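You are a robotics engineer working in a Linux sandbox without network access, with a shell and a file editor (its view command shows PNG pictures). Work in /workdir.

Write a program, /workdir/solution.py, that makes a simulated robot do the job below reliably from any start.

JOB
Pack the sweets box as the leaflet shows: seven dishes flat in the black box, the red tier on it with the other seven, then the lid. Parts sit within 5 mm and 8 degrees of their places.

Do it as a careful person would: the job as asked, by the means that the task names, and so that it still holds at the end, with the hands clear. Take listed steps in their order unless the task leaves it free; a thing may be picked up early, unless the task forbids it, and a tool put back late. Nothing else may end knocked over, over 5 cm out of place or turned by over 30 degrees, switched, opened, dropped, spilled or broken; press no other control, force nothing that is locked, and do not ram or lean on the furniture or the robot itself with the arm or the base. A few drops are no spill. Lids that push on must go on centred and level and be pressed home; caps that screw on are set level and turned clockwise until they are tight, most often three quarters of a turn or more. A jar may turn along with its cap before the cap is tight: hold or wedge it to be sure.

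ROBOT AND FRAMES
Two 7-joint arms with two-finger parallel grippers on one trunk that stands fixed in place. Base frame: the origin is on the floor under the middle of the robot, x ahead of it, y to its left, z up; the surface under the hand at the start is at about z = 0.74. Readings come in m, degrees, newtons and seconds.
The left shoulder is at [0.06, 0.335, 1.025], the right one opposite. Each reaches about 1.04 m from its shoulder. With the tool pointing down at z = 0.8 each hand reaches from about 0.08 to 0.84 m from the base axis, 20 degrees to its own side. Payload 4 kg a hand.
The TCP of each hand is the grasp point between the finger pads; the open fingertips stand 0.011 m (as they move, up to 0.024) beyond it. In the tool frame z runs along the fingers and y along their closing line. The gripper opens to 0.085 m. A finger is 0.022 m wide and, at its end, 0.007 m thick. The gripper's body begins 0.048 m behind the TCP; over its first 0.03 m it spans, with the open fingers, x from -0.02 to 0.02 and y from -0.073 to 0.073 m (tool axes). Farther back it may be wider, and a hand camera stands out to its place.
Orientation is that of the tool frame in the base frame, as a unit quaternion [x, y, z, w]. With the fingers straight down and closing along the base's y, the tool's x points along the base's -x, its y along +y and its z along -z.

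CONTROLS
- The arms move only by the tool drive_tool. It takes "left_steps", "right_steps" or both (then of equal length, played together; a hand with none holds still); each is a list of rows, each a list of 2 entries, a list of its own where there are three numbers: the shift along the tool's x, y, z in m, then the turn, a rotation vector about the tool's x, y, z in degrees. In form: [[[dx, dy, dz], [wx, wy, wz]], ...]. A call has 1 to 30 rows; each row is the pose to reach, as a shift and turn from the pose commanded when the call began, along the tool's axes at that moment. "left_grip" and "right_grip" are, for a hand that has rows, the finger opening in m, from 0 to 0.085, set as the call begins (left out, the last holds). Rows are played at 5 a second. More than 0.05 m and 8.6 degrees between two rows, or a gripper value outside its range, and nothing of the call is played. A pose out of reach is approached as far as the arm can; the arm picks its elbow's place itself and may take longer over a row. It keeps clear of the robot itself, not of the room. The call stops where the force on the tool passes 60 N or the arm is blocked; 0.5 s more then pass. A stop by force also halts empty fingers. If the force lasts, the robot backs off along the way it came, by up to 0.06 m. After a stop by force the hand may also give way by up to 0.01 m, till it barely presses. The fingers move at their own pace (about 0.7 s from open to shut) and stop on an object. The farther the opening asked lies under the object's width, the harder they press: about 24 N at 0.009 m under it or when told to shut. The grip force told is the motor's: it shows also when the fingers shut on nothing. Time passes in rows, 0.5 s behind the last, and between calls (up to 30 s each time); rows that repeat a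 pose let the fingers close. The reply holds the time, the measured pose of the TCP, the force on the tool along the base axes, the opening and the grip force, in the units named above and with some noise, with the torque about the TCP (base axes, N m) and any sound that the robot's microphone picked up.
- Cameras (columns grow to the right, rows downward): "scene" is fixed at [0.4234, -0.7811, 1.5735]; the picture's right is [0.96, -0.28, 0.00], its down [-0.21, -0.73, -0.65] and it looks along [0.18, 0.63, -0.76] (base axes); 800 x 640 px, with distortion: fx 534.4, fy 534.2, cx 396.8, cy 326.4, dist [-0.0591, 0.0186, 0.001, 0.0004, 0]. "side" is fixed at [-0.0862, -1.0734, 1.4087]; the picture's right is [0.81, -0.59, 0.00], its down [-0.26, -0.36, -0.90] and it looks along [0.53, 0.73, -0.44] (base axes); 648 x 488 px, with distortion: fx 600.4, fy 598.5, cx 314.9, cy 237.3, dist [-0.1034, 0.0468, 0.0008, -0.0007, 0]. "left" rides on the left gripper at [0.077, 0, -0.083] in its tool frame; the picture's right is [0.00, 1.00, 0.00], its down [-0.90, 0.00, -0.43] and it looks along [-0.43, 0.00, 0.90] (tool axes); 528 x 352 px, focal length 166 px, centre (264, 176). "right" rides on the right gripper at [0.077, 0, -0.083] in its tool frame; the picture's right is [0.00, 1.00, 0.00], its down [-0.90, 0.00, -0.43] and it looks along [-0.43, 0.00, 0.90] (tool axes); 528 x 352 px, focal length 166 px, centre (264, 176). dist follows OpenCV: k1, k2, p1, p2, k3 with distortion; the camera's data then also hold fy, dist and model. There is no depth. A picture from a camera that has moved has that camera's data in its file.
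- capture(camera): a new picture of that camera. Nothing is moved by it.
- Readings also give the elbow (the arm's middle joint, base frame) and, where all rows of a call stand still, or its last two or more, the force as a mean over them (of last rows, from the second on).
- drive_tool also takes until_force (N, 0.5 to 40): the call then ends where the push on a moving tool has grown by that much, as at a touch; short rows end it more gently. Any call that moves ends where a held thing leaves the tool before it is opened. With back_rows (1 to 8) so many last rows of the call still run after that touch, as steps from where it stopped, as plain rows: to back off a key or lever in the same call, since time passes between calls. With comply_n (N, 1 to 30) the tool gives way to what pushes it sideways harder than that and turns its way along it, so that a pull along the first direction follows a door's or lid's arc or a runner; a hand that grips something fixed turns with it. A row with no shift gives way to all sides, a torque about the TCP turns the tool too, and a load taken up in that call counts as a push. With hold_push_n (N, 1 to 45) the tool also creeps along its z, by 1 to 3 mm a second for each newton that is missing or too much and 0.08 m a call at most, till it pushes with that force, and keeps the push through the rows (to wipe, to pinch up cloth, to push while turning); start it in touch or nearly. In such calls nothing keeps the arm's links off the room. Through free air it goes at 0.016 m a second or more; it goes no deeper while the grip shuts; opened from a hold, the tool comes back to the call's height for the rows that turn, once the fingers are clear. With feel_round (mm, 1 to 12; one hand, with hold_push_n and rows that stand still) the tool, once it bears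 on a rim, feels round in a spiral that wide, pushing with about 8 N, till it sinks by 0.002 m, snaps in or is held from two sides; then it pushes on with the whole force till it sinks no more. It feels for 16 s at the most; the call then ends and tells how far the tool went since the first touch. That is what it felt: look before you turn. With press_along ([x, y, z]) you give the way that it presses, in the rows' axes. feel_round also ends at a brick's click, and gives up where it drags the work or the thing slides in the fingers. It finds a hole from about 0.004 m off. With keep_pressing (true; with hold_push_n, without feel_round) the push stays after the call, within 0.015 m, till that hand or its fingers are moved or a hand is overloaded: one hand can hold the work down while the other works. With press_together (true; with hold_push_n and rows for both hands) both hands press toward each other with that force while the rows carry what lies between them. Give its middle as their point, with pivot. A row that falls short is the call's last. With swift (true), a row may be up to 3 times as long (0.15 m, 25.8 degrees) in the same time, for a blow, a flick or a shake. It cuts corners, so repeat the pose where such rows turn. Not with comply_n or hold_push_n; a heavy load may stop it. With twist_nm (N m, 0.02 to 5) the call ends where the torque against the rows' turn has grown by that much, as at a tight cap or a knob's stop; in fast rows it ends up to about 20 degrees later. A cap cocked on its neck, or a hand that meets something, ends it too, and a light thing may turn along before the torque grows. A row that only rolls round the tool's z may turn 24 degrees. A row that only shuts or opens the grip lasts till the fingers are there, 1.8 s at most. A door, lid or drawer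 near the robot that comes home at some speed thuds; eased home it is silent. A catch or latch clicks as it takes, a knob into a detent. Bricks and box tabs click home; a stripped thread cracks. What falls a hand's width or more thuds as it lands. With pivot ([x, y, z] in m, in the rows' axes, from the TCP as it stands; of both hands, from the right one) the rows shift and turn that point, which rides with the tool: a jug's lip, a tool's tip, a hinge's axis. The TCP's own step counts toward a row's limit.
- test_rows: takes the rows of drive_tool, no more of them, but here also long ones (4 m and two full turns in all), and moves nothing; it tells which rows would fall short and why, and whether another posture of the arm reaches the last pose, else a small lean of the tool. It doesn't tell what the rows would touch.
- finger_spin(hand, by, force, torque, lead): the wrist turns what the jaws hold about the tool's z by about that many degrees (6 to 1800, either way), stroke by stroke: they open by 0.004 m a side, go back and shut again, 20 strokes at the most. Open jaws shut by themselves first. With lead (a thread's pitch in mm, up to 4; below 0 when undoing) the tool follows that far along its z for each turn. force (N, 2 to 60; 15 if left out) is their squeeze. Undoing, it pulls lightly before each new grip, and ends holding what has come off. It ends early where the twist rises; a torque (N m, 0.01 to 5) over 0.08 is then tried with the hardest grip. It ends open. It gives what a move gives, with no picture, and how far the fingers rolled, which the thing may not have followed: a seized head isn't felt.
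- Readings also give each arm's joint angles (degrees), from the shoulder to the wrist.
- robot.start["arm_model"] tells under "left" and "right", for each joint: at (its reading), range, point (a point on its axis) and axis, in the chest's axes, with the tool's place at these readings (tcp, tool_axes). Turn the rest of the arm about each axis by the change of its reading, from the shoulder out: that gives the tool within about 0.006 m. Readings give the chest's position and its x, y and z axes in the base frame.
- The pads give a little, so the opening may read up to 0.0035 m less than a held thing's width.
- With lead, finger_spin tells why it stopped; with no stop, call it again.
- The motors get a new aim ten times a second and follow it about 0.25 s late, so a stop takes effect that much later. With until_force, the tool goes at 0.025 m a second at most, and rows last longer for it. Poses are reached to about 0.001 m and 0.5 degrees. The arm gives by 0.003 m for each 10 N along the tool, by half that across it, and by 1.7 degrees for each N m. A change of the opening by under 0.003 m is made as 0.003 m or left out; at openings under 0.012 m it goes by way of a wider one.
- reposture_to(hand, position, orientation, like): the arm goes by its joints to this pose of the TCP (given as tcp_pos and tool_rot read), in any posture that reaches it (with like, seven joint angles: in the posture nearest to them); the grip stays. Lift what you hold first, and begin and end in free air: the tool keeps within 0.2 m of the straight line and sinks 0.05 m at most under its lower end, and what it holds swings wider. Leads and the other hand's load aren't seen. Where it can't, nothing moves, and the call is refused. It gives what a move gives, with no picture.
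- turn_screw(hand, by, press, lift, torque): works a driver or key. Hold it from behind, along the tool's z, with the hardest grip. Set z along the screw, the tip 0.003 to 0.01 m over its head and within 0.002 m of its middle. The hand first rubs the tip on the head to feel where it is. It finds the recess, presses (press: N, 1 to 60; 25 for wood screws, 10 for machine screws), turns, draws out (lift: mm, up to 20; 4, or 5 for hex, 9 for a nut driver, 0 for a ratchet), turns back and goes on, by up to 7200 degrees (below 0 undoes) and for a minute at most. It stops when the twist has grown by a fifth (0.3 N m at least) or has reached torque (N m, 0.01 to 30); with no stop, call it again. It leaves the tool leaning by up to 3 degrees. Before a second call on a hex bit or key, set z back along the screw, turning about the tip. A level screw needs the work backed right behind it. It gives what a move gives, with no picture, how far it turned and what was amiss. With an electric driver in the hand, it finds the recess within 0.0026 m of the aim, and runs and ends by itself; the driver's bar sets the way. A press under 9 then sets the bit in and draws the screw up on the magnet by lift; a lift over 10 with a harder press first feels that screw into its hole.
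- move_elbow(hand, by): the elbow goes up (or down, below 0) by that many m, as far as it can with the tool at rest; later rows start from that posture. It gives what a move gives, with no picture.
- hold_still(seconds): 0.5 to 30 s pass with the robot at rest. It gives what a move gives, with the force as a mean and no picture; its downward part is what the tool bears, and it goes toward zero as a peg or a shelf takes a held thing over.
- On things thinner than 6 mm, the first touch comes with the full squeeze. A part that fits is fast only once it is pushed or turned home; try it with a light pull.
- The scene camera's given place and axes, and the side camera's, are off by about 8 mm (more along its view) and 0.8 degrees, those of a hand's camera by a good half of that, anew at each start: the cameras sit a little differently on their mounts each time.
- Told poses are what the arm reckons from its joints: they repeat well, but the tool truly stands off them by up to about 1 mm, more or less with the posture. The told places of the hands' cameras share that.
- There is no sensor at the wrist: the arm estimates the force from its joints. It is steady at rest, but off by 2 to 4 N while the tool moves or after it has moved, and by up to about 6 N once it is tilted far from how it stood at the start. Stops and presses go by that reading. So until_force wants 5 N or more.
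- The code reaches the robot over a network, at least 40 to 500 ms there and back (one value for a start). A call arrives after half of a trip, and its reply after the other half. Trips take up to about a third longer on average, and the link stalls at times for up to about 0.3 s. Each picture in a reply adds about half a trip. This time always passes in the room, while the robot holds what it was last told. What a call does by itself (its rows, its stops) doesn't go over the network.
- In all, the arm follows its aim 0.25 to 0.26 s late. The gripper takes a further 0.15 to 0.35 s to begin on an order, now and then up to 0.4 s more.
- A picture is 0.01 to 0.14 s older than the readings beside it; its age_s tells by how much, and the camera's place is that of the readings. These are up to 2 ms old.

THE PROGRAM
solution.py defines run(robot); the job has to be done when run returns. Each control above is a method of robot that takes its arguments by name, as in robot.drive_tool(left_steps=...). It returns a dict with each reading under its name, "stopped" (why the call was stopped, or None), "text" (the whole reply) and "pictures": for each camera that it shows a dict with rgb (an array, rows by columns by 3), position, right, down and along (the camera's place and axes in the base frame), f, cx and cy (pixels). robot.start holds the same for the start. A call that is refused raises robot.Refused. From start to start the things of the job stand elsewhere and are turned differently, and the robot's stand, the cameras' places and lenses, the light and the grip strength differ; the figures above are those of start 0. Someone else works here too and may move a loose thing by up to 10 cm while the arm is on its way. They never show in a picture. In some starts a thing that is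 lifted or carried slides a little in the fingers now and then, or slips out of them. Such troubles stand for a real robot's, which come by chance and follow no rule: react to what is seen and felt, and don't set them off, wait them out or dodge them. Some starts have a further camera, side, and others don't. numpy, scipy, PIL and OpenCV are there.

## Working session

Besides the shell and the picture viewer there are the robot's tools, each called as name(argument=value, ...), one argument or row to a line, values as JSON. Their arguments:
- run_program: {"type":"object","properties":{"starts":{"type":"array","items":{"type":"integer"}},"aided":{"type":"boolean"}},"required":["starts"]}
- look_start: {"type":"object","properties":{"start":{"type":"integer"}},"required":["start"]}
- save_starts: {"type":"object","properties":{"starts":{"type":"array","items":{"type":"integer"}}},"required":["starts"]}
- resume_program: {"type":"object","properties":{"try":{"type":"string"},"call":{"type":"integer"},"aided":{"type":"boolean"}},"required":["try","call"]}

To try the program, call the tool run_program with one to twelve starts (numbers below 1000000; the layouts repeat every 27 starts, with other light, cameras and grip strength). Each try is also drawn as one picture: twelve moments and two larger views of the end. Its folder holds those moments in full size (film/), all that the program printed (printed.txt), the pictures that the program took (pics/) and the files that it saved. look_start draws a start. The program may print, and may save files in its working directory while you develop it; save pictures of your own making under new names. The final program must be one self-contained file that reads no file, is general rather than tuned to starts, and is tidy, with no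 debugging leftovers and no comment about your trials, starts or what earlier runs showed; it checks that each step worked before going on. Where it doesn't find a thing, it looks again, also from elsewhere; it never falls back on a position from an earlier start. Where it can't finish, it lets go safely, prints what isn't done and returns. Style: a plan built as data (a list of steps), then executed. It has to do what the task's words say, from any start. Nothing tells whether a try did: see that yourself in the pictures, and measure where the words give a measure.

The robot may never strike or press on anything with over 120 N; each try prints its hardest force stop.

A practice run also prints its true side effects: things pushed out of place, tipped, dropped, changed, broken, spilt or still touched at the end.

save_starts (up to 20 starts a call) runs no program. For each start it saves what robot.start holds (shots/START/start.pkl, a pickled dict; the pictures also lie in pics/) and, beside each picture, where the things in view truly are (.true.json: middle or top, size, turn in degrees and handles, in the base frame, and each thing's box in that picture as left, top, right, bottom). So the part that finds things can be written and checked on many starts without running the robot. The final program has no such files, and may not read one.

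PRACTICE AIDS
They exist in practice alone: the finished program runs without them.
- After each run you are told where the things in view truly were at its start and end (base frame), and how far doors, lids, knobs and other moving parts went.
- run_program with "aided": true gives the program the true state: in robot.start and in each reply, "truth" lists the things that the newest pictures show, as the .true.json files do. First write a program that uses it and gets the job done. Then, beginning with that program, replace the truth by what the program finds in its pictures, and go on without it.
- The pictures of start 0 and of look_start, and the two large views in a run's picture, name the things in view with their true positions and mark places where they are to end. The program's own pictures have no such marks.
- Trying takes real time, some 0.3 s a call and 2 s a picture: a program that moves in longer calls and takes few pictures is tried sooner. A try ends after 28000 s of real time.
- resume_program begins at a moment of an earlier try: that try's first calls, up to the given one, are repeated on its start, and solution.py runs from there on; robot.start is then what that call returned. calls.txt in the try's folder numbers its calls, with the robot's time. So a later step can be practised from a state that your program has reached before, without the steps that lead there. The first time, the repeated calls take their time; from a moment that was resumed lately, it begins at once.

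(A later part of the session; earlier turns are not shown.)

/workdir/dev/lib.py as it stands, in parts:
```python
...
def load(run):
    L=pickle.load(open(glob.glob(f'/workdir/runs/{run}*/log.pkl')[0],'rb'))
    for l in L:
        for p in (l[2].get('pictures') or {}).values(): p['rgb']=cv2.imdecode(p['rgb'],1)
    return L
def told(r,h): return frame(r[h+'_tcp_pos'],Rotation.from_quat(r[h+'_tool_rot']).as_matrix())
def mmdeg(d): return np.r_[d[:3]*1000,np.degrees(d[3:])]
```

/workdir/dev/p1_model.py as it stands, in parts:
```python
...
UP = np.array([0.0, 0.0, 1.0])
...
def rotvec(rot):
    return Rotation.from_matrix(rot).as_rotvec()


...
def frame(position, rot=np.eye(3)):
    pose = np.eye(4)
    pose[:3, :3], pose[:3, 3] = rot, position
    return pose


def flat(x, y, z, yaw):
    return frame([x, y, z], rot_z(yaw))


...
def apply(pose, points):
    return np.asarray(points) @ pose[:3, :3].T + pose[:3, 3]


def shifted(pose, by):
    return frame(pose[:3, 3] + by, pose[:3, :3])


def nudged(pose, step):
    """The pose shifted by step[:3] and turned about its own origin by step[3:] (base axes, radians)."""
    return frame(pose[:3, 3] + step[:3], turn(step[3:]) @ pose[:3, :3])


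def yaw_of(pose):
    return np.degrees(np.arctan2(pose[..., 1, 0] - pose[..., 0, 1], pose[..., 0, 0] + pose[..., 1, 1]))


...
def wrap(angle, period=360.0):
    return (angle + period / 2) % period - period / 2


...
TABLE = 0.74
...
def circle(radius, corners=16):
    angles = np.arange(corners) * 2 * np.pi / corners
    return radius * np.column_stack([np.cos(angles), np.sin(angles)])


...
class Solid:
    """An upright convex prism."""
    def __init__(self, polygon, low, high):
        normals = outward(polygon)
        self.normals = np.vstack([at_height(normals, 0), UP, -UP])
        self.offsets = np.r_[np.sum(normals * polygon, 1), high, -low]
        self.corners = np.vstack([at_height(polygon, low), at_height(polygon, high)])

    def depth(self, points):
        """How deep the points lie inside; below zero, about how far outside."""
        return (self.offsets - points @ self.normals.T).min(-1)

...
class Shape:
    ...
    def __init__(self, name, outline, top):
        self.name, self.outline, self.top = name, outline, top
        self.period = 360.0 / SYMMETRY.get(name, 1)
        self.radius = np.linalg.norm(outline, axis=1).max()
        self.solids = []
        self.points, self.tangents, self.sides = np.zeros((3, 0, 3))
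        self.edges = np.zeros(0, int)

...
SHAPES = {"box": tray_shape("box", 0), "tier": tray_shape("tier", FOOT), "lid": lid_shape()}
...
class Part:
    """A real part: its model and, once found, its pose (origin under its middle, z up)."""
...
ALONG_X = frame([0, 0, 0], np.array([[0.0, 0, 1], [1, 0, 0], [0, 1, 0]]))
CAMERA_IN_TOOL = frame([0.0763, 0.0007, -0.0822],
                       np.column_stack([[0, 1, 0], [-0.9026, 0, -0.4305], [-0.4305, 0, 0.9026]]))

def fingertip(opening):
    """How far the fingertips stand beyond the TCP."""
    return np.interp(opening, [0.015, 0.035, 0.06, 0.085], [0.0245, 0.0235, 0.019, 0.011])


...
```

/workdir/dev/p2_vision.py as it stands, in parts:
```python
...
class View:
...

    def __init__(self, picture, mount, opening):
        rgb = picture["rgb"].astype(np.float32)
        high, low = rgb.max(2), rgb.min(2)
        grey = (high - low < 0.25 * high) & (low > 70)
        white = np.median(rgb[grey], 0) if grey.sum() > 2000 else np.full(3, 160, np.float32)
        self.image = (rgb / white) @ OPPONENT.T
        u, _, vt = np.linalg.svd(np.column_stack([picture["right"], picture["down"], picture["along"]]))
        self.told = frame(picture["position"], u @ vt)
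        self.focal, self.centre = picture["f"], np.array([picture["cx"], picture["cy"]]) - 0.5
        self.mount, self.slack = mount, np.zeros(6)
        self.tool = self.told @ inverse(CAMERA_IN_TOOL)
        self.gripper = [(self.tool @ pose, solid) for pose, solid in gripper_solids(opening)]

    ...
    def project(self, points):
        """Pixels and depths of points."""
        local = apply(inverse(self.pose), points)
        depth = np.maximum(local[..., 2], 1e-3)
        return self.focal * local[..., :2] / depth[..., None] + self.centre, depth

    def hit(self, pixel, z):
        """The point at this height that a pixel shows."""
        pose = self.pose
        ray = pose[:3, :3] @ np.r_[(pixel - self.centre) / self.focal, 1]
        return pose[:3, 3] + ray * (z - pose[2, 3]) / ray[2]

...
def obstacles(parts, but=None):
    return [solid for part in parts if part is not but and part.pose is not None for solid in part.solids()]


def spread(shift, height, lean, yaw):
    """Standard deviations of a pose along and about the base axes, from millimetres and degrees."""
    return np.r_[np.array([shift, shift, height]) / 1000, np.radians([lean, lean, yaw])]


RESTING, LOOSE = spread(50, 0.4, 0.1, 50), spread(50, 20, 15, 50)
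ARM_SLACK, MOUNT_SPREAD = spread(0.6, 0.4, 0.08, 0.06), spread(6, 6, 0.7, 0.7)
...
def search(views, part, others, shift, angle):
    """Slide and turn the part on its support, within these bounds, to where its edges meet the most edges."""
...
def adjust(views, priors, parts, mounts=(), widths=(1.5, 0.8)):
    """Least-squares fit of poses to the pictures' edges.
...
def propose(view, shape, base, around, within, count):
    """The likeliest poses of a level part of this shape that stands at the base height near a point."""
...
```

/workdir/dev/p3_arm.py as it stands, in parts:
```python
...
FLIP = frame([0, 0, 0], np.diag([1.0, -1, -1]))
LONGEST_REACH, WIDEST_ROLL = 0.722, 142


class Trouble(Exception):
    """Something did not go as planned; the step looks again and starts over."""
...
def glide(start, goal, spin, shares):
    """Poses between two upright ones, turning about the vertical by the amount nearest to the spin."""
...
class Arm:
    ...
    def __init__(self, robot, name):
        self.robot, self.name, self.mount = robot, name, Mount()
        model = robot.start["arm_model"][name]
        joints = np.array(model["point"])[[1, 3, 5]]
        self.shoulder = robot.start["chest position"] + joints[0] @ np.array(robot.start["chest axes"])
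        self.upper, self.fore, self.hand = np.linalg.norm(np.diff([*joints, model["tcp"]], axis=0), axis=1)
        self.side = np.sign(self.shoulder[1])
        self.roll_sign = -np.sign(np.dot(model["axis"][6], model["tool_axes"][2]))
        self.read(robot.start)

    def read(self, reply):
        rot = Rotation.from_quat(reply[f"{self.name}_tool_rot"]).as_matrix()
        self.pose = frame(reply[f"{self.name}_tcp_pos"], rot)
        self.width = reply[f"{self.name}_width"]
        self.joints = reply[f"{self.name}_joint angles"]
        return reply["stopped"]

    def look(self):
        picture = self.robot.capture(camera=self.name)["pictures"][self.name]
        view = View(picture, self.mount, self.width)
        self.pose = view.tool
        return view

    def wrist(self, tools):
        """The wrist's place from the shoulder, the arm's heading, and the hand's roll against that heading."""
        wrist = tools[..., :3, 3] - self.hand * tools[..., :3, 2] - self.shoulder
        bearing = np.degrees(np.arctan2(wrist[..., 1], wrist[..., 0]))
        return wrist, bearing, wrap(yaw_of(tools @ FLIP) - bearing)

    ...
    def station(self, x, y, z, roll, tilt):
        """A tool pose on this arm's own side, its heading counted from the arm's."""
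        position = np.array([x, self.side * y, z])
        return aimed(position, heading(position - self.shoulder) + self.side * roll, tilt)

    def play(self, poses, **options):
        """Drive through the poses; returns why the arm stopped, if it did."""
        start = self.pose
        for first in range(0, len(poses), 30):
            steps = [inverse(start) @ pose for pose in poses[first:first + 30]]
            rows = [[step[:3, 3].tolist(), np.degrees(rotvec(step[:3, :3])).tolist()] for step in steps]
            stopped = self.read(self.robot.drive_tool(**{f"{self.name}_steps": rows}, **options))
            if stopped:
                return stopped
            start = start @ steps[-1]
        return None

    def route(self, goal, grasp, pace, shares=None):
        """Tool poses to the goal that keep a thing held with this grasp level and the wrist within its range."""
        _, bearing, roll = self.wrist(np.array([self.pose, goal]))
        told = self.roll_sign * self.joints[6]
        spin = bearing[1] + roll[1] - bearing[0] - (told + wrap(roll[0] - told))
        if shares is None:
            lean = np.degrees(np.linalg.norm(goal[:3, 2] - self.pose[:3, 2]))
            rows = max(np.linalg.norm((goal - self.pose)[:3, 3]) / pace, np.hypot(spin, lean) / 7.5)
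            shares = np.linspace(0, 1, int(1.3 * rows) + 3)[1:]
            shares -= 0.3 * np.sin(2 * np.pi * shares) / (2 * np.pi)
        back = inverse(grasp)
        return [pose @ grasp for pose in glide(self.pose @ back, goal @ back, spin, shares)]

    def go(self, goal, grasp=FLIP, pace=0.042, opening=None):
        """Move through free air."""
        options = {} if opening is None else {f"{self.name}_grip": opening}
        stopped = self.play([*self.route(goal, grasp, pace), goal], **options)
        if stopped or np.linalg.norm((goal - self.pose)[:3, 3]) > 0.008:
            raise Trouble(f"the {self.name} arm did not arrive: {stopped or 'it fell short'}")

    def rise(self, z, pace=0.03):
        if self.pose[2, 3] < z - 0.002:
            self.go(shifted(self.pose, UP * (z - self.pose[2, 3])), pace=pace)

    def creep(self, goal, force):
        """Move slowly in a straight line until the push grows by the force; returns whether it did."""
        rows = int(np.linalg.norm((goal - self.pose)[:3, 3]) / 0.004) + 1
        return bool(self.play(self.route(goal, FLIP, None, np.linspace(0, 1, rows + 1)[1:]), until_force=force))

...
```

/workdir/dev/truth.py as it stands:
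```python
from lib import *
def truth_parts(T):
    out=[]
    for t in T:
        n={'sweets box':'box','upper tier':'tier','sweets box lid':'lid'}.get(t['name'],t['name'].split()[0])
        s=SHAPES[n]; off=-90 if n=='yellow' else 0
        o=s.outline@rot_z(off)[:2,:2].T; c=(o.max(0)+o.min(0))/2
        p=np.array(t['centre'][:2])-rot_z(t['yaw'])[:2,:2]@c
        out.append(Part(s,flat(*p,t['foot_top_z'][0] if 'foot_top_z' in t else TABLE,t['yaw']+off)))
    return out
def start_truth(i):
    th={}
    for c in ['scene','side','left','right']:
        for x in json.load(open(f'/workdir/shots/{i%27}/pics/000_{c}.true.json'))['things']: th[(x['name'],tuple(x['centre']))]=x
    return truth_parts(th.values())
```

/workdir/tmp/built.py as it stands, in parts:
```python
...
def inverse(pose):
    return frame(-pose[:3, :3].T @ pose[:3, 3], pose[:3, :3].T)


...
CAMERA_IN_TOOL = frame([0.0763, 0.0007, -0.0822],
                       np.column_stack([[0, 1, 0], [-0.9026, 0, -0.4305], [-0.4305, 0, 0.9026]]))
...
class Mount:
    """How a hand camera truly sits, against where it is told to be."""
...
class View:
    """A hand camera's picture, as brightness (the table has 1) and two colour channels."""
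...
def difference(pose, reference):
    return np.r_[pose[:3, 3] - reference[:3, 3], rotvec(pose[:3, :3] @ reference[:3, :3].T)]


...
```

```bash
cd /workdir; cat > tmp/q.py <<'E'
import sys; sys.path.insert(0,'dev')
from truth import *
for i in range(0,27,2):
    s=pickle.load(open(f'shots/{i}/start.pkl','rb'))
    print(i,[(np.round(mmdeg(difference(inverse(told(s,h))@View(s['pictures'][h],Mount(),0.085).told,CAMERA_IN_TOOL)),1),s['pictures'][h]['f'],s['pictures'][h]['cx'],s['pictures'][h]['cy'],s['pictures'][h].get('dist')) for h in('left','right')])
print(s['pictures']['left'].keys())
E
python3 tmp/q.py
```

```text
0 [(array([-0.5, -0.1,  0.4,  0. ,  0.1,  0.1]), 166.1, 264.0, 176.0, None), (array([ 0.4, -0.1,  0.1,  0.1,  0.1,  0.1]), 166.1, 264.0, 176.0, None)]
2 [(array([-0.3,  0.2,  0.4,  0.1, -0.1,  0.1]), 166.1, 264.0, 176.0, None), (array([ 0.6,  0.1, -0.1,  0.1, -0.1,  0. ]), 166.1, 264.0, 176.0, None)]
4 [(array([-0.5,  0.2,  0.1, -0. ,  0.1, -0.1]), 166.1, 264.0, 176.0, None), (array([ 0.3, -0.1, -0.2, -0. ,  0. , -0. ]), 166.1, 264.0, 176.0, None)]
6 [(array([-0.6,  0.1,  0.1, -0. ,  0.1,  0. ]), 166.1, 264.0, 176.0, None), (array([ 0.5,  0.1, -0.1, -0.1, -0. ,  0. ]), 166.1, 264.0, 176.0, None)]
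8 [(array([-0.5, -0.4,  0.2, -0. ,  0. , -0. ]), 166.1, 264.0, 176.0, None), (array([ 0.4,  0. , -0.2, -0. , -0. , -0. ]), 166.1, 264.0, 176.0, None)]
10 [(array([-0.5, -0.4, -0.1,  0. , -0.1, -0. ]), 166.1, 264.0, 176.0, None), (array([ 0.6,  0. ,  0.2,  0. , -0.1,  0. ]), 166.1, 264.0, 176.0, None)]
12 [(array([-0.4, -0.1,  0.2,  0. ,  0. ,  0. ]), 166.1, 264.0, 176.0, None), (array([ 0.3,  0.3,  0. , -0. ,  0.1,  0.1]), 166.1, 264.0, 176.0, None)]
14 [(array([-0.4,  0.1,  0.4, -0.1, -0. ,  0. ]), 166.1, 264.0, 176.0, None), (array([ 0.4, -0.2, -0. , -0. , -0.1, -0. ]), 166.1, 264.0, 176.0, None)]
16 [(array([-0.7,  0.1,  0. ,  0.1, -0. ,  0.1]), 166.1, 264.0, 176.0, None), (array([ 0.5,  0. ,  0.3,  0.2, -0.1,  0.1]), 166.1, 264.0, 176.0, None)]
18 [(array([-0.5, -0.1, -0. , -0. ,  0.1, -0.1]), 166.1, 264.0, 176.0, None), (array([ 0.2,  0.3,  0. , -0.1,  0. , -0. ]), 166.1, 264.0, 176.0, None)]
20 [(array([-0.5,  0. ,  0.2,  0. ,  0. ,  0. ]), 166.1, 264.0, 176.0, None), (array([ 0.2,  0.3, -0.2,  0. ,  0. ,  0.1]), 166.1, 264.0, 176.0, None)]
22 [(array([-0.6, -0. ,  0.4,  0.1,  0. ,  0.1]), 166.1, 264.0, 176.0, None), (array([ 0.3, -0.1, -0.1,  0.1,  0.1,  0.1]), 166.1, 264.0, 176.0, None)]
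24 [(array([-0.7,  0.1,  0. , -0. ,  0.1, -0. ]), 166.1, 264.0, 176.0, None), (array([ 0.3,  0.1, -0.2,  0. ,  0.1, -0.1]), 166.1, 264.0, 176.0, None)]
26 [(array([-0.9, -0.2,  0. ,  0.1,  0. ,  0. ]), 166.1, 264.0, 176.0, None), (array([ 0.5,  0.1,  0. ,  0.1, -0. ,  0. ]), 166.1, 264.0, 176.0, None)]
dict_keys(['position', 'right', 'down', 'along', 'f', 'cx', 'cy', 'age_s', 'rgb'])
```

```bash
cd /workdir; cat > tmp/q.py <<'E'
import sys; sys.path.insert(0,'dev')
from truth import *
np.set_printoptions(precision=1)
for i in range(1,27,2):
    s=pickle.load(open(f'shots/{i}/start.pkl','rb'))
    print(i,[(mmdeg(difference(inverse(told(s,h))@View(s['pictures'][h],Mount(),0.085).told,CAMERA_IN_TOOL)),s['pictures'][h]['f']) for h in('left','right')])
for run in ['009_start3','010_start3','009_start10','009_start13']:
  L=load(run); last=L[0][2]
  for n,kw,r in L:
    if n!='capture': last=r
    for h,p in (r.get('pictures') or {}).items():
        if h=='left': print(run,n,h,mmdeg(difference(inverse(told(last,h))@View(p,Mount(),0.085).told,CAMERA_IN_TOOL)),p['f'],last[h+'_width'])
E
python3 tmp/q.py; cat runs/010_start3/calls.txt | head -8 | cut -c1-300
```

```text
1 [(array([-0.6, -0.2, -0. ,  0. ,  0. , -0. ]), 166.1), (array([ 0.6,  0.1, -0.1,  0. , -0. , -0. ]), 166.1)]
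3 [(array([-1.7, -0.2,  2.7, -0. , -0. ,  0.2]), 166.1), (array([ 0.2, -0. , -0.1,  0. ,  0. ,  0.1]), 166.1)]
5 [(array([-0.4, -0.2,  0.4, -0.1, -0.1, -0.1]), 166.1), (array([ 0.2, -0. , -0.2, -0.1, -0. , -0. ]), 166.1)]
7 [(array([-0.1, -0.2,  0.1,  0. , -0. ,  0. ]), 166.1), (array([ 0.3, -0.1, -0.2, -0. ,  0. , -0. ]), 166.1)]
9 [(array([-0.2, -0. ,  0.2, -0. , -0. ,  0. ]), 166.1), (array([ 0.3,  0. ,  0.1,  0. , -0. ,  0. ]), 166.1)]
11 [(array([-0.7,  0.1,  0. ,  0.1,  0. ,  0. ]), 166.1), (array([ 0.4, -0.4, -0.1,  0. , -0. , -0. ]), 166.1)]
13 [(array([-0.3,  0.2,  0.1, -0. ,  0. , -0. ]), 166.1), (array([ 0.3,  0. ,  0.1, -0.1,  0. , -0.1]), 166.1)]
15 [(array([-0.3, -0. , -0.2,  0.1, -0.1, -0. ]), 166.1), (array([ 0.4, -0.1, -0.2,  0. , -0. ,  0. ]), 166.1)]
17 [(array([-0.4,  0.1, -0.1, -0.1,  0. ,  0. ]), 166.1), (array([ 0.6, -0.2, -0.2, -0.1, -0.1, -0. ]), 166.1)]
19 [(array([-0.4,  0.3,  0. , -0. ,  0. ,  0. ]), 166.1), (array([ 0.3,  0.1, -0.2, -0. , -0.1, -0. ]), 166.1)]
21 [(array([-0.7, -0.2,  0.2, -0. , -0.1,  0. ]), 166.1), (array([ 0. , -0.1,  1.2,  0. , -0.1, -0.1]), 166.1)]
23 [(array([-0.5,  0.3,  0.2,  0. , -0. , -0. ]), 166.1), (array([ 0.3, -0.2,  0. ,  0.1,  0. , -0.1]), 166.1)]
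25 [(array([-0.5,  0.1,  0.3, -0. ,  0.1,  0.1]), 166.1), (array([ 0.1,  0. , -0.1,  0. ,  0.1,  0. ]), 166.1)]
009_start3 start left [-1.7 -0.2  2.7 -0.  -0.   0.2] 166.1 0.0853
009_start3 capture left [-1.9 -0.   3.1  0.   0.   0.1] 166.1 0.0276
009_start3 capture left [-1.8  0.1  2.9 -0.   0.1  0.1] 166.1 0.0276
010_start3 start left [-1.7 -0.2  2.7 -0.  -0.   0.2] 166.1 0.0853
010_start3 capture left [-1.9  0.1  2.9  0.1  0.1  0.1] 166.1 0.0276
010_start3 capture left [-1.7 -0.   2.7  0.   0.   0. ] 166.1 0.0276
010_start3 capture left [-2.   0.1  2.5 -0.1  0.1  0.2] 166.1 0.0276
010_start3 capture left [-1.4  0.3  2.9 -0.   0.   0.1] 166.1 0.0276
010_start3 capture left [-1.5 -0.   3.1 -0.  -0.1  0.1] 166.1 0.0276
010_start3 capture left [-1.8 -0.3  2.9 -0.1 -0.   0.1] 166.1 0.0276
010_start3 capture left [-1.9 -0.1  2.9 -0.  -0.   0.1] 166.1 0.0276
009_start10 start left [-0.5 -0.4 -0.1  0.  -0.1 -0. ] 166.1 0.0851
009_start10 capture left [-0.5  0.   0.3  0.1  0.1  0.1] 166.1 0.0285
009_start10 capture left [-0.4  0.2  0.3  0.   0.  -0. ] 166.1 0.0285
009_start10 capture left [-0.4 -0.1 -0.1  0.1  0.1  0. ] 166.1 0.0285
009_start10 capture left [-0.7  0.5  0.1 -0.1  0.1  0. ] 166.1 0.0285
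009_start10 capture left [-0.2 -0.1  0.3 -0.  -0.   0.1] 166.1 0.0285
009_start10 capture left [-0.6 -0.1 -0.3 -0.1 -0.   0.1] 166.1 0.0285
009_start10 capture left [-0.4 -0.2  0.2  0.  -0.  -0.1] 166.1 0.0285
009_start13 start left [-0.3  0.2  0.1 -0.   0.  -0. ] 166.1 0.0851
009_start13 capture left [-0.3  0.2  0.1  0.  -0.1 -0.1] 166.1 0.0285
009_start13 capture left [-0.7  0.   0.2  0.1 -0.1 -0. ] 166.1 0.0285
009_start13 capture left [-0.4 -0.1  0.2  0.   0.   0. ] 166.1 0.0285
009_start13 capture left [-0.5  0.2  0.   0.1  0.  -0. ] 166.1 0.0285
009_start13 capture left [-0.3  0.1  0.1  0.   0.1  0. ] 166.1 0.0285
009_start13 capture left [-0.4 -0.1  0.3  0.  -0.  -0.1] 166.1 0.0285
009_start13 capture left [-0.8  0.   0.2  0.   0.1 -0. ] 166.1 0.0285
1 7.5 s reposture_to
2 15.5 s reposture_to
3 20.9 s drive_tool
4 20.9 s capture
5 24.0 s drive_tool
6 24.1 s capture
7 28.0 s drive_tool
8 28.0 s capture
```

```bash
cd /workdir; python3 - <<'E'
p='/workdir/dev/p2_vision.py'; s=open(p).read()
s=s.replace("def __init__(self, picture, mount, opening):","def __init__(self, picture, mount, tool, opening):")
s=s.replace("""        self.tool = self.told @ inverse(CAMERA_IN_TOOL)
        self.gripper = [(self.tool @ pose, solid)""","""        self.gripper = [(tool @ pose, solid)""")
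open(p,'w').write(s)
p='/workdir/dev/p1_model.py'; s=open(p).read()
a=s.index("CAMERA_IN_TOOL = "); b=s.index("def fingertip")
s=s[:a]+"CAMERA_BODY = Solid(np.array([(0.02, -0.046), (0.1, -0.046), (0.1, 0.046), (0.02, 0.046)]), -0.13, -0.072)\nWRIST_BODY = Solid(circle(0.048, 8), -0.2, -0.1)\n\n\n"+s[b:]
open(p,'w').write(s)
p='/workdir/dev/p3_arm.py'; s=open(p).read()
a=s.index("        self.read(robot.start)"); b=s.index("    def wrist(")
s=s[:a]+'''        self.read(robot.start)
        self.aim = self.pose

    def read(self, reply):
        rot = Rotation.from_quat(reply[f"{self.name}_tool_rot"]).as_matrix()
        self.pose = frame(reply[f"{self.name}_tcp_pos"], rot)
        self.width = reply[f"{self.name}_width"]
        self.joints = reply[f"{self.name}_joint angles"]
        return reply["stopped"]

    def look(self):
        picture = self.robot.capture(camera=self.name)["pictures"][self.name]
        return View(picture, self.mount, self.pose, self.width)

'''+s[b:]
a=s.index("    def play(")
s=s[:a]+'''    def play(self, poses, **options):
        """Drive through the poses; returns why the arm stopped, if it did.

        Rows count from the pose last commanded. The aim keeps track of it and is drawn toward the readings.
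        """
        for first in range(0, len(poses), 30):
            steps = [inverse(self.aim) @ pose for pose in poses[first:first + 30]]
            rows = [[step[:3, 3].tolist(), np.degrees(rotvec(step[:3, :3])).tolist()] for step in steps]
            stopped = self.read(self.robot.drive_tool(**{f"{self.name}_steps": rows}, **options))
            if stopped:
                self.aim = self.pose
                return stopped
            self.aim = self.aim @ steps[-1]
        self.aim = nudged(self.aim, 0.25 * difference(self.pose, self.aim))
        return None

    def route(self, goal, grasp, pace):
        """Tool poses to the goal that keep a thing held with this grasp level and the wrist within its range."""
        _, bearing, roll = self.wrist(np.array([self.aim, goal]))
        told = self.roll_sign * self.joints[6]
        spin = bearing[1] + roll[1] - bearing[0] - (told + wrap(roll[0] - told))
        lean = np.degrees(np.linalg.norm(goal[:3, 2] - self.aim[:3, 2]))
        rows = max(np.linalg.norm((goal - self.aim)[:3, 3]) / pace, np.hypot(spin, lean) / 7.5)
        shares = np.linspace(0, 1, int(1.3 * rows) + 3)[1:]
        shares -= 0.3 * np.sin(2 * np.pi * shares) / (2 * np.pi)
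        back = inverse(grasp)
        return [pose @ grasp for pose in glide(self.aim @ back, goal @ back, spin, shares)]

    def go(self, goal, grasp=FLIP, pace=0.042, opening=None):
        """Move through free air."""
        options = {} if opening is None else {f"{self.name}_grip": opening}
        stopped = self.play([*self.route(goal, grasp, pace), goal], **options)
        if stopped or np.linalg.norm((goal - self.pose)[:3, 3]) > 0.008:
            raise Trouble(f"the {self.name} arm did not arrive: {stopped or 'it fell short'}")

    def rise(self, z, pace=0.03):
        if self.aim[2, 3] < z - 0.002:
            self.go(shifted(self.aim, UP * (z - self.aim[2, 3])), pace=pace)

    def creep(self, goal, force):
        """Move slowly in a straight line until the push grows by the force; returns whether it did."""
        way = difference(goal, self.aim)
        shares = np.linspace(0, 1, int(np.linalg.norm(way[:3]) / 0.004) + 2)[1:]
        return bool(self.play([nudged(self.aim, share * way) for share in shares], until_force=force))

    def grip(self, opening):
        self.play([self.aim], **{f"{self.name}_grip": opening})

    def park(self):
        """Go aside, into a posture with the elbow up."""
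        self.rise(TABLE + 0.25)
        goal = self.station(*PARKING)
        try:
            stopped = self.read(self.robot.reposture_to(
                hand=self.name, position=goal[:3, 3].tolist(),
                orientation=Rotation.from_matrix(goal[:3, :3]).as_quat().tolist(), like=ELBOW_UP))
            self.aim = self.pose if stopped else goal
        except self.robot.Refused:
            self.go(goal)
'''
s=s.replace("LONGEST_REACH, WIDEST_ROLL = 0.722, 142\n","LONGEST_REACH, WIDEST_ROLL = 0.722, 142\nPARKING, ELBOW_UP = (0.32, 0.52, 1.05, 0, 0), [-35, 2, 0, 104, 0, 75, 0]\n")
open(p,'w').write(s)
E
cat > dev/p4_scene.py <<'E'


# ---------------------------------------------------------------- finding the parts

@dataclass
class Sighting:
    part: Part
    fit: Fit
    view: View

    @property
    def merit(self):
        return self.fit.weight - 0.4 * self.fit.count


def sightings(view, shapes, base, around, within, others=()):
    """Everything in one picture that looks like one of these shapes standing at the base height."""
    found = []
    for shape in shapes:
        for pose in propose(view, shape, base, around, within, 4):
            part = Part(shape, pose)
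            search([view], part, obstacles(others), 0.003, 4)
            prior = RESTING if view.mount.known else spread(50, 5, 0.5, 50)
            fit = adjust([view], {part: (part.pose, prior)}, [part, *others], widths=(2, 1))[part]
            if fit.share > 0.4 and fit.count >= 0.2 * len(shape.points):
                found.append(Sighting(part, fit, view))
    return found


def alike(first, second, distance, angle):
    """Whether two parts are of one kind and stand at about the same place."""
    return (first.shape is second.shape and np.linalg.norm((first.pose - second.pose)[:3, 3]) < distance
            and abs(wrap(yaw_of(first.pose) - yaw_of(second.pose), first.shape.period)) < angle)


def rough_in(mount, seen):
    """Set the camera's mount so that sightings of the same part agree, and put them on the table accordingly."""
    pixels = [one.view.project(apply(one.part.pose, UP * one.part.shape.top))[0] for one in seen]
    good = [k for k, one in enumerate(seen) if one.fit.share > 0.55 and one.fit.count > 0.45 * len(one.part.shape.points)]
    pairs = np.array([(a, b) for a, b in itertools.combinations(good, 2)
                      if seen[a].view is not seen[b].view and alike(seen[a].part, seen[b].part, 0.04, 4)], int)

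    def places(step):
        mount.pose = nudged(np.eye(4), step * MOUNT_SPREAD)
        return np.array([one.view.hit(pixel, TABLE + one.part.shape.top)[:2] for one, pixel in zip(seen, pixels)])

    def misses(step):
        return np.r_[np.diff(places(step)[pairs], axis=1).ravel() / 0.002, step]

    step = np.zeros(6)
    for loss in ("soft_l1", "cauchy") if len(pairs) else ():
        step = least_squares(misses, step, loss=loss).x
    for one, place in zip(seen, places(step)):
        one.part.pose = flat(*place, TABLE, yaw_of(one.part.pose))


def overlap(first, second):
    """How deep two parts would stand in one another."""
    depths = [solid.depth(apply(inverse(a.pose) @ b.pose, np.vstack([b.shape.points, UP * b.shape.top / 2]))).max()
              for a, b in ((first, second), (second, first)) for solid in a.shape.solids]
    return max(depths)


def weigh(views, seen, others):
    """Fit each distinct sighting to all the pictures."""
    weighed = []
    for one in sorted(seen, key=lambda one: -one.merit):
        if not any(alike(one.part, done.part, 0.006, 5) for done in weighed):
            part = Part(one.part.shape, one.part.pose)
            search(views, part, obstacles(others), 0.003, 3)
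            fit = adjust(views, {part: (part.pose, RESTING)}, [part, *others])[part]
            weighed.append(Sighting(part, fit, one.view))
    return weighed
E
cat >> dev/lib.py <<'E'
def views_of(L):
    M={h:Mount() for h in('left','right')}; out=[]; last=L[0][2]
    for n,kw,r in L:
        if n!='capture' and 'clock' in r: last=r
        for h,p in (r.get('pictures') or {}).items():
            v=View(p,M[h],told(last,h),last[h+'_width']); v.rgb=p['rgb']; v.hand=h; v.truth=r.get('truth'); out.append(v)
    return out,M
E
cat > tmp/sv.py <<'E'
import sys; sys.path.insert(0,'dev')
from truth import *
cv2.setNumThreads(1)
L=load(sys.argv[1]); T=start_truth(int(sys.argv[1].split('start')[1])); V,M=views_of(L)
for h in('left','right'):
    vs=[v for v in V[2:] if v.hand==h]; t=time.time(); seen=[]
    for v in vs: seen+=sightings(v,SHAPES.values(),TABLE,v.hit(v.centre,TABLE)*.5+v.pose[:3,3]*.5,0.24)
    t1=time.time(); rough_in(M[h],seen); t2=time.time(); M[h].known=True
    W=weigh(vs,seen,[]); print(h,len(seen),len(W),np.diff([t,t1,t2,time.time()]),mmdeg(difference(M[h].pose,np.eye(4))))
    for w in sorted(W,key=lambda w:-w.merit):
        if w.fit.share<0.38: continue
        m=[q for q in T if alike(q,w.part,0.008,4)]
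        print(' ',w.part.name,'%.0f %.2f %d'%(w.merit,w.fit.share,w.fit.count),'T' if m else 'F',(w.part.pose-m[0].pose)[:2,3]*1000 if m else w.part.pose[:2,3],end=';')
    print()
E
python3 tmp/sv.py 009_start10 & python3 tmp/sv.py 010_start3 > tmp/o2; wait; cat tmp/o2
```

```text
left 80 60 [27.296  0.285 11.421] [-1.651 -2.821  8.486 -0.343 -0.103 -0.384]
  red 719 0.88 1502 T [1.643 1.556];  red 595 0.88 1227 T [ 0.296 -0.93 ];  white 404 0.90 806 T [ 0.498 -0.345];  yellow 293 0.91 571 T [ 1.024 -0.136];  red 280 0.59 1486 F [0.707 0.27 ];  red 256 0.60 1249 F [0.573 0.1  ];  blue 244 0.86 532 T [ 0.58  -0.345];  blue 242 0.86 530 T [ 0.575 -0.363];  yellow 235 0.88 484 T [-0.46  -0.394];  tier 215 0.83 496 T [ 0.266 -1.361];  red 208 0.55 1394 F [0.68  0.271];  tier 208 0.82 492 T [ 0.806 -0.848];  red 182 0.52 1540 F [0.696 0.276];  green 122 0.88 257 T [-0.335  0.544];  box 103 0.69 360 T [-0.914 -1.05 ];  white 84 0.50 840 T [-3.379  5.733];  yellow 83 0.56 504 T [-2.9    6.579];  tier 67 0.54 470 F [ 0.816 -0.181];  yellow 66 0.52 536 F [0.819 0.166];  yellow 52 0.49 546 F [0.817 0.17 ];  pink 35 0.48 454 F [0.539 0.128];  red 34 0.48 421 F [ 0.906 -0.144];  pink 34 0.44 835 F [0.698 0.253];  pink 23 0.43 846 F [0.687 0.258];  red 21 0.46 330 F [ 0.778 -0.125];  pink 16 0.42 864 F [0.72  0.242];  white 15 0.42 814 F [0.703 0.059];  lid 14 0.49 156 F [ 0.813 -0.165];  blue 13 0.42 528 F [ 0.445 -0.04 ];  yellow 11 0.42 571 F [0.822 0.19 ];  yellow 10 0.42 607 F [0.8   0.186];  lid 9 0.47 136 F [ 0.864 -0.17 ];  pink 6 0.41 583 F [0.562 0.112];  pink -5 0.39 772 F [0.594 0.103];  pink -7 0.39 797 F [0.707 0.259];  pink -9 0.39 795 F [0.69  0.268];  blue -10 0.38 535 F [ 0.441 -0.044];
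right 124 94 [37.42   0.54  17.937] [-3.742  5.234  8.371 -0.129  0.019 -0.172]
  tier 492 0.75 1385 T [ 1.314 -0.374];  green 484 0.86 1055 T [-0.399  1.64 ];  box 429 0.84 976 T [-0.224 -0.065];  red 290 0.89 594 T [0.429 0.435];  green 277 0.66 1046 T [1.302 2.184];  lid 264 0.92 511 T [ 1.153 -0.92 ];  box 243 0.65 967 T [-3.628  1.183];  orange 241 0.81 593 F [ 0.404 -0.46 ];  blue 216 0.80 542 T [0.343 1.058];  blue 213 0.80 538 T [0.335 1.272];  tier 194 0.54 1365 F [ 0.826 -0.17 ];  teal 192 0.83 442 T [-1.171 -1.536];  yellow 177 0.87 376 T [ 0.36 -0.8 ];  pink 158 0.78 412 T [-0.243 -2.035];  white 134 0.82 321 T [0.315 0.318];  pink 115 0.59 591 T [-0.448 -0.18 ];  teal 96 0.61 450 T [-0.136  5.561];  tier 94 0.47 1397 F [ 0.817 -0.182];  red 94 0.49 1094 F [ 0.693 -0.433];  purple 91 0.67 341 T [-0.59  -1.788];  yellow 72 0.91 141 T [1.189 0.128];  red 70 0.46 1105 F [ 0.692 -0.441];  tier 59 0.45 1301 F [ 0.841 -0.173];  tier 44 0.43 1489 F [ 0.786 -0.165];  pink 43 0.49 450 F [0.557 0.101];  red 41 0.44 1097 F [ 0.686 -0.397];  pink 40 0.50 382 F [0.548 0.116];  pink 37 0.48 452 F [0.557 0.1  ];  red 28 0.43 1017 F [ 0.785 -0.446];  orange 25 0.44 572 F [ 0.416 -0.463];  orange 21 0.44 573 F [ 0.416 -0.463];  pink 19 0.45 360 F [0.561 0.115];  pink 17 0.44 388 F [ 0.582 -0.546];  red 16 0.41 1153 F [ 0.702 -0.346];  box 13 0.41 917 F [ 0.5   -0.252];  red 11 0.41 1328 F [ 0.797 -0.367];  red 9 0.41 1089 F [ 0.794 -0.454];  orange 7 0.41 776 F [ 0.763 -0.387];  tier 7 0.40 1566 F [ 0.777 -0.164];  blue 6 0.41 566 F [ 0.453 -0.031];  yellow 5 0.44 113 F [0.817 0.169];  orange 1 0.40 593 F [ 0.401 -0.448];  red 0 0.40 1188 F [ 0.688 -0.377];  orange -1 0.40 611 F [ 0.414 -0.451];  white -3 0.39 370 F [0.701 0.059];  lid -4 0.39 551 F [ 0.728 -0.398];  orange -8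 0.39 774 F [ 0.767 -0.396];  tier -14 0.39 1421 F [ 0.815 -0.193];
left 136 104 [31.595  0.514 23.056] [ -0.571  -3.854 -14.174   0.05    0.159   0.017]
  tier 738 0.83 1712 T [1.62  0.571];  tier 661 0.79 1707 T [ 1.062 -0.709];  box 494 0.74 1441 T [0.201 0.362];  red 372 0.82 885 T [0.04  1.463];  red 367 0.82 883 T [0.083 1.499];  box 315 0.61 1477 T [-0.544  1.47 ];  box 303 0.61 1429 T [4.081 1.423];  red 282 0.79 726 T [-1.244  2.635];  green 279 0.82 659 T [-0.724  1.822];  white 274 0.84 617 T [0.089 1.245];  lid 273 0.92 529 T [2.218 0.671];  yellow 268 0.89 550 T [1.17  1.318];  lid 249 0.87 531 T [ 0.452 -0.101];  blue 203 0.77 545 T [-0.189  0.62 ];  blue 198 0.77 541 T [0.009 0.654];  teal 195 0.79 505 T [ 0.607 -0.489];  lid 192 0.76 535 T [6.845 2.969];  yellow 183 0.87 390 T [0.594 1.663];  pink 175 0.73 529 T [0.647 0.419];  tier 117 0.47 1756 F [0.776 0.317];  red 109 0.49 1240 F [0.88  0.106];  pink 107 0.62 479 T [ 0.1   -0.514];  box 96 0.47 1429 F [0.571 0.16 ];  purple 88 0.90 176 T [ 1.757 -0.77 ];  red 86 0.46 1372 F [0.793 0.081];  red 79 0.49 885 F [0.415 0.388];  red 67 0.45 1315 F [ 0.805 -0.004];  red 63 0.47 965 F [0.406 0.378];  yellow 62 0.52 520 F [0.693 0.487];  green 58 0.49 653 F [0.64  0.324];  teal 49 0.50 488 F [ 0.73  -0.072];  red 35 0.43 1381 F [0.79  0.072];  pink 32 0.47 490 F [0.422 0.382];  yellow 32 0.45 591 F [0.686 0.481];  orange 32 0.58 178 F [ 0.667 -0.215];  yellow 30 0.47 433 F [0.539 0.357];  box 25 0.42 1437 F [0.577 0.136];  pink 25 0.45 483 F [0.4   0.417];  pink 24 0.45 468 F [0.411 0.366];  pink 24 0.45 484 F [0.401 0.416];  pink 21 0.44 543 F [ 0.651 -0.064];  red 21 0.41 1399 F [0.779 0.089];  orange 15 0.42 726 F [0.854 0.062];  yellow 13 0.44 309 F [0.537 0.333];  white -0 0.40 616 F [0.567 0.449];  lid -3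 0.40 693 F [0.787 0.323];  red -5 0.40 1366 F [0.793 0.031];  red -8 0.39 846 F [0.371 0.413];  red -8 0.39 1156 F [0.897 0.015];  box -12 0.39 1294 F [0.567 0.18 ];  orange -14 0.38 740 F [0.83  0.064];  red -18 0.39 1341 F [0.799 0.009];
right 84 56 [33.232  0.326  8.667] [-0.457 -1.535  6.735 -0.058 -0.238  0.651]
  orange 504 0.85 1118 F [ 0.667 -0.213];  teal 415 0.88 872 T [0.465 0.652];  purple 318 0.84 722 T [1.622 0.723];  pink 316 0.81 779 T [0.503 1.187];  purple 258 0.74 757 T [0.635 0.374];  pink 232 0.77 633 T [0.2   0.157];  teal 222 0.83 513 T [ 1.283 -0.066];  purple 213 0.68 757 T [-0.302  0.555];  lid 211 0.91 413 T [1.383 1.79 ];  pink 163 0.64 673 T [0.436 2.995];  red 158 0.53 1219 F [ 0.803 -0.008];  purple 147 0.59 768 T [1.669 0.669];  box 145 0.71 468 T [1.264 0.805];  orange 112 0.50 1142 F [ 0.665 -0.218];  red 101 0.51 913 F [0.897 0.013];  red 87 0.53 653 F [0.784 0.079];  pink 84 0.51 781 F [ 0.651 -0.09 ];  red 68 0.52 558 F [0.877 0.099];  pink 63 0.48 763 F [ 0.651 -0.063];  teal 52 0.46 895 F [ 0.73 -0.07];  red 52 0.46 870 F [0.779 0.045];  box 47 0.50 465 T [ 4.68  -1.756];  pink 36 0.46 601 F [ 0.573 -0.119];  teal 25 0.46 457 F [ 0.545 -0.255];  purple 24 0.43 768 F [ 0.7   -0.341];  lid 20 0.44 449 F [0.824 0.046];  lid 7 0.42 393 F [0.877 0.058];  red -6 0.39 910 F [0.786 0.039];
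```

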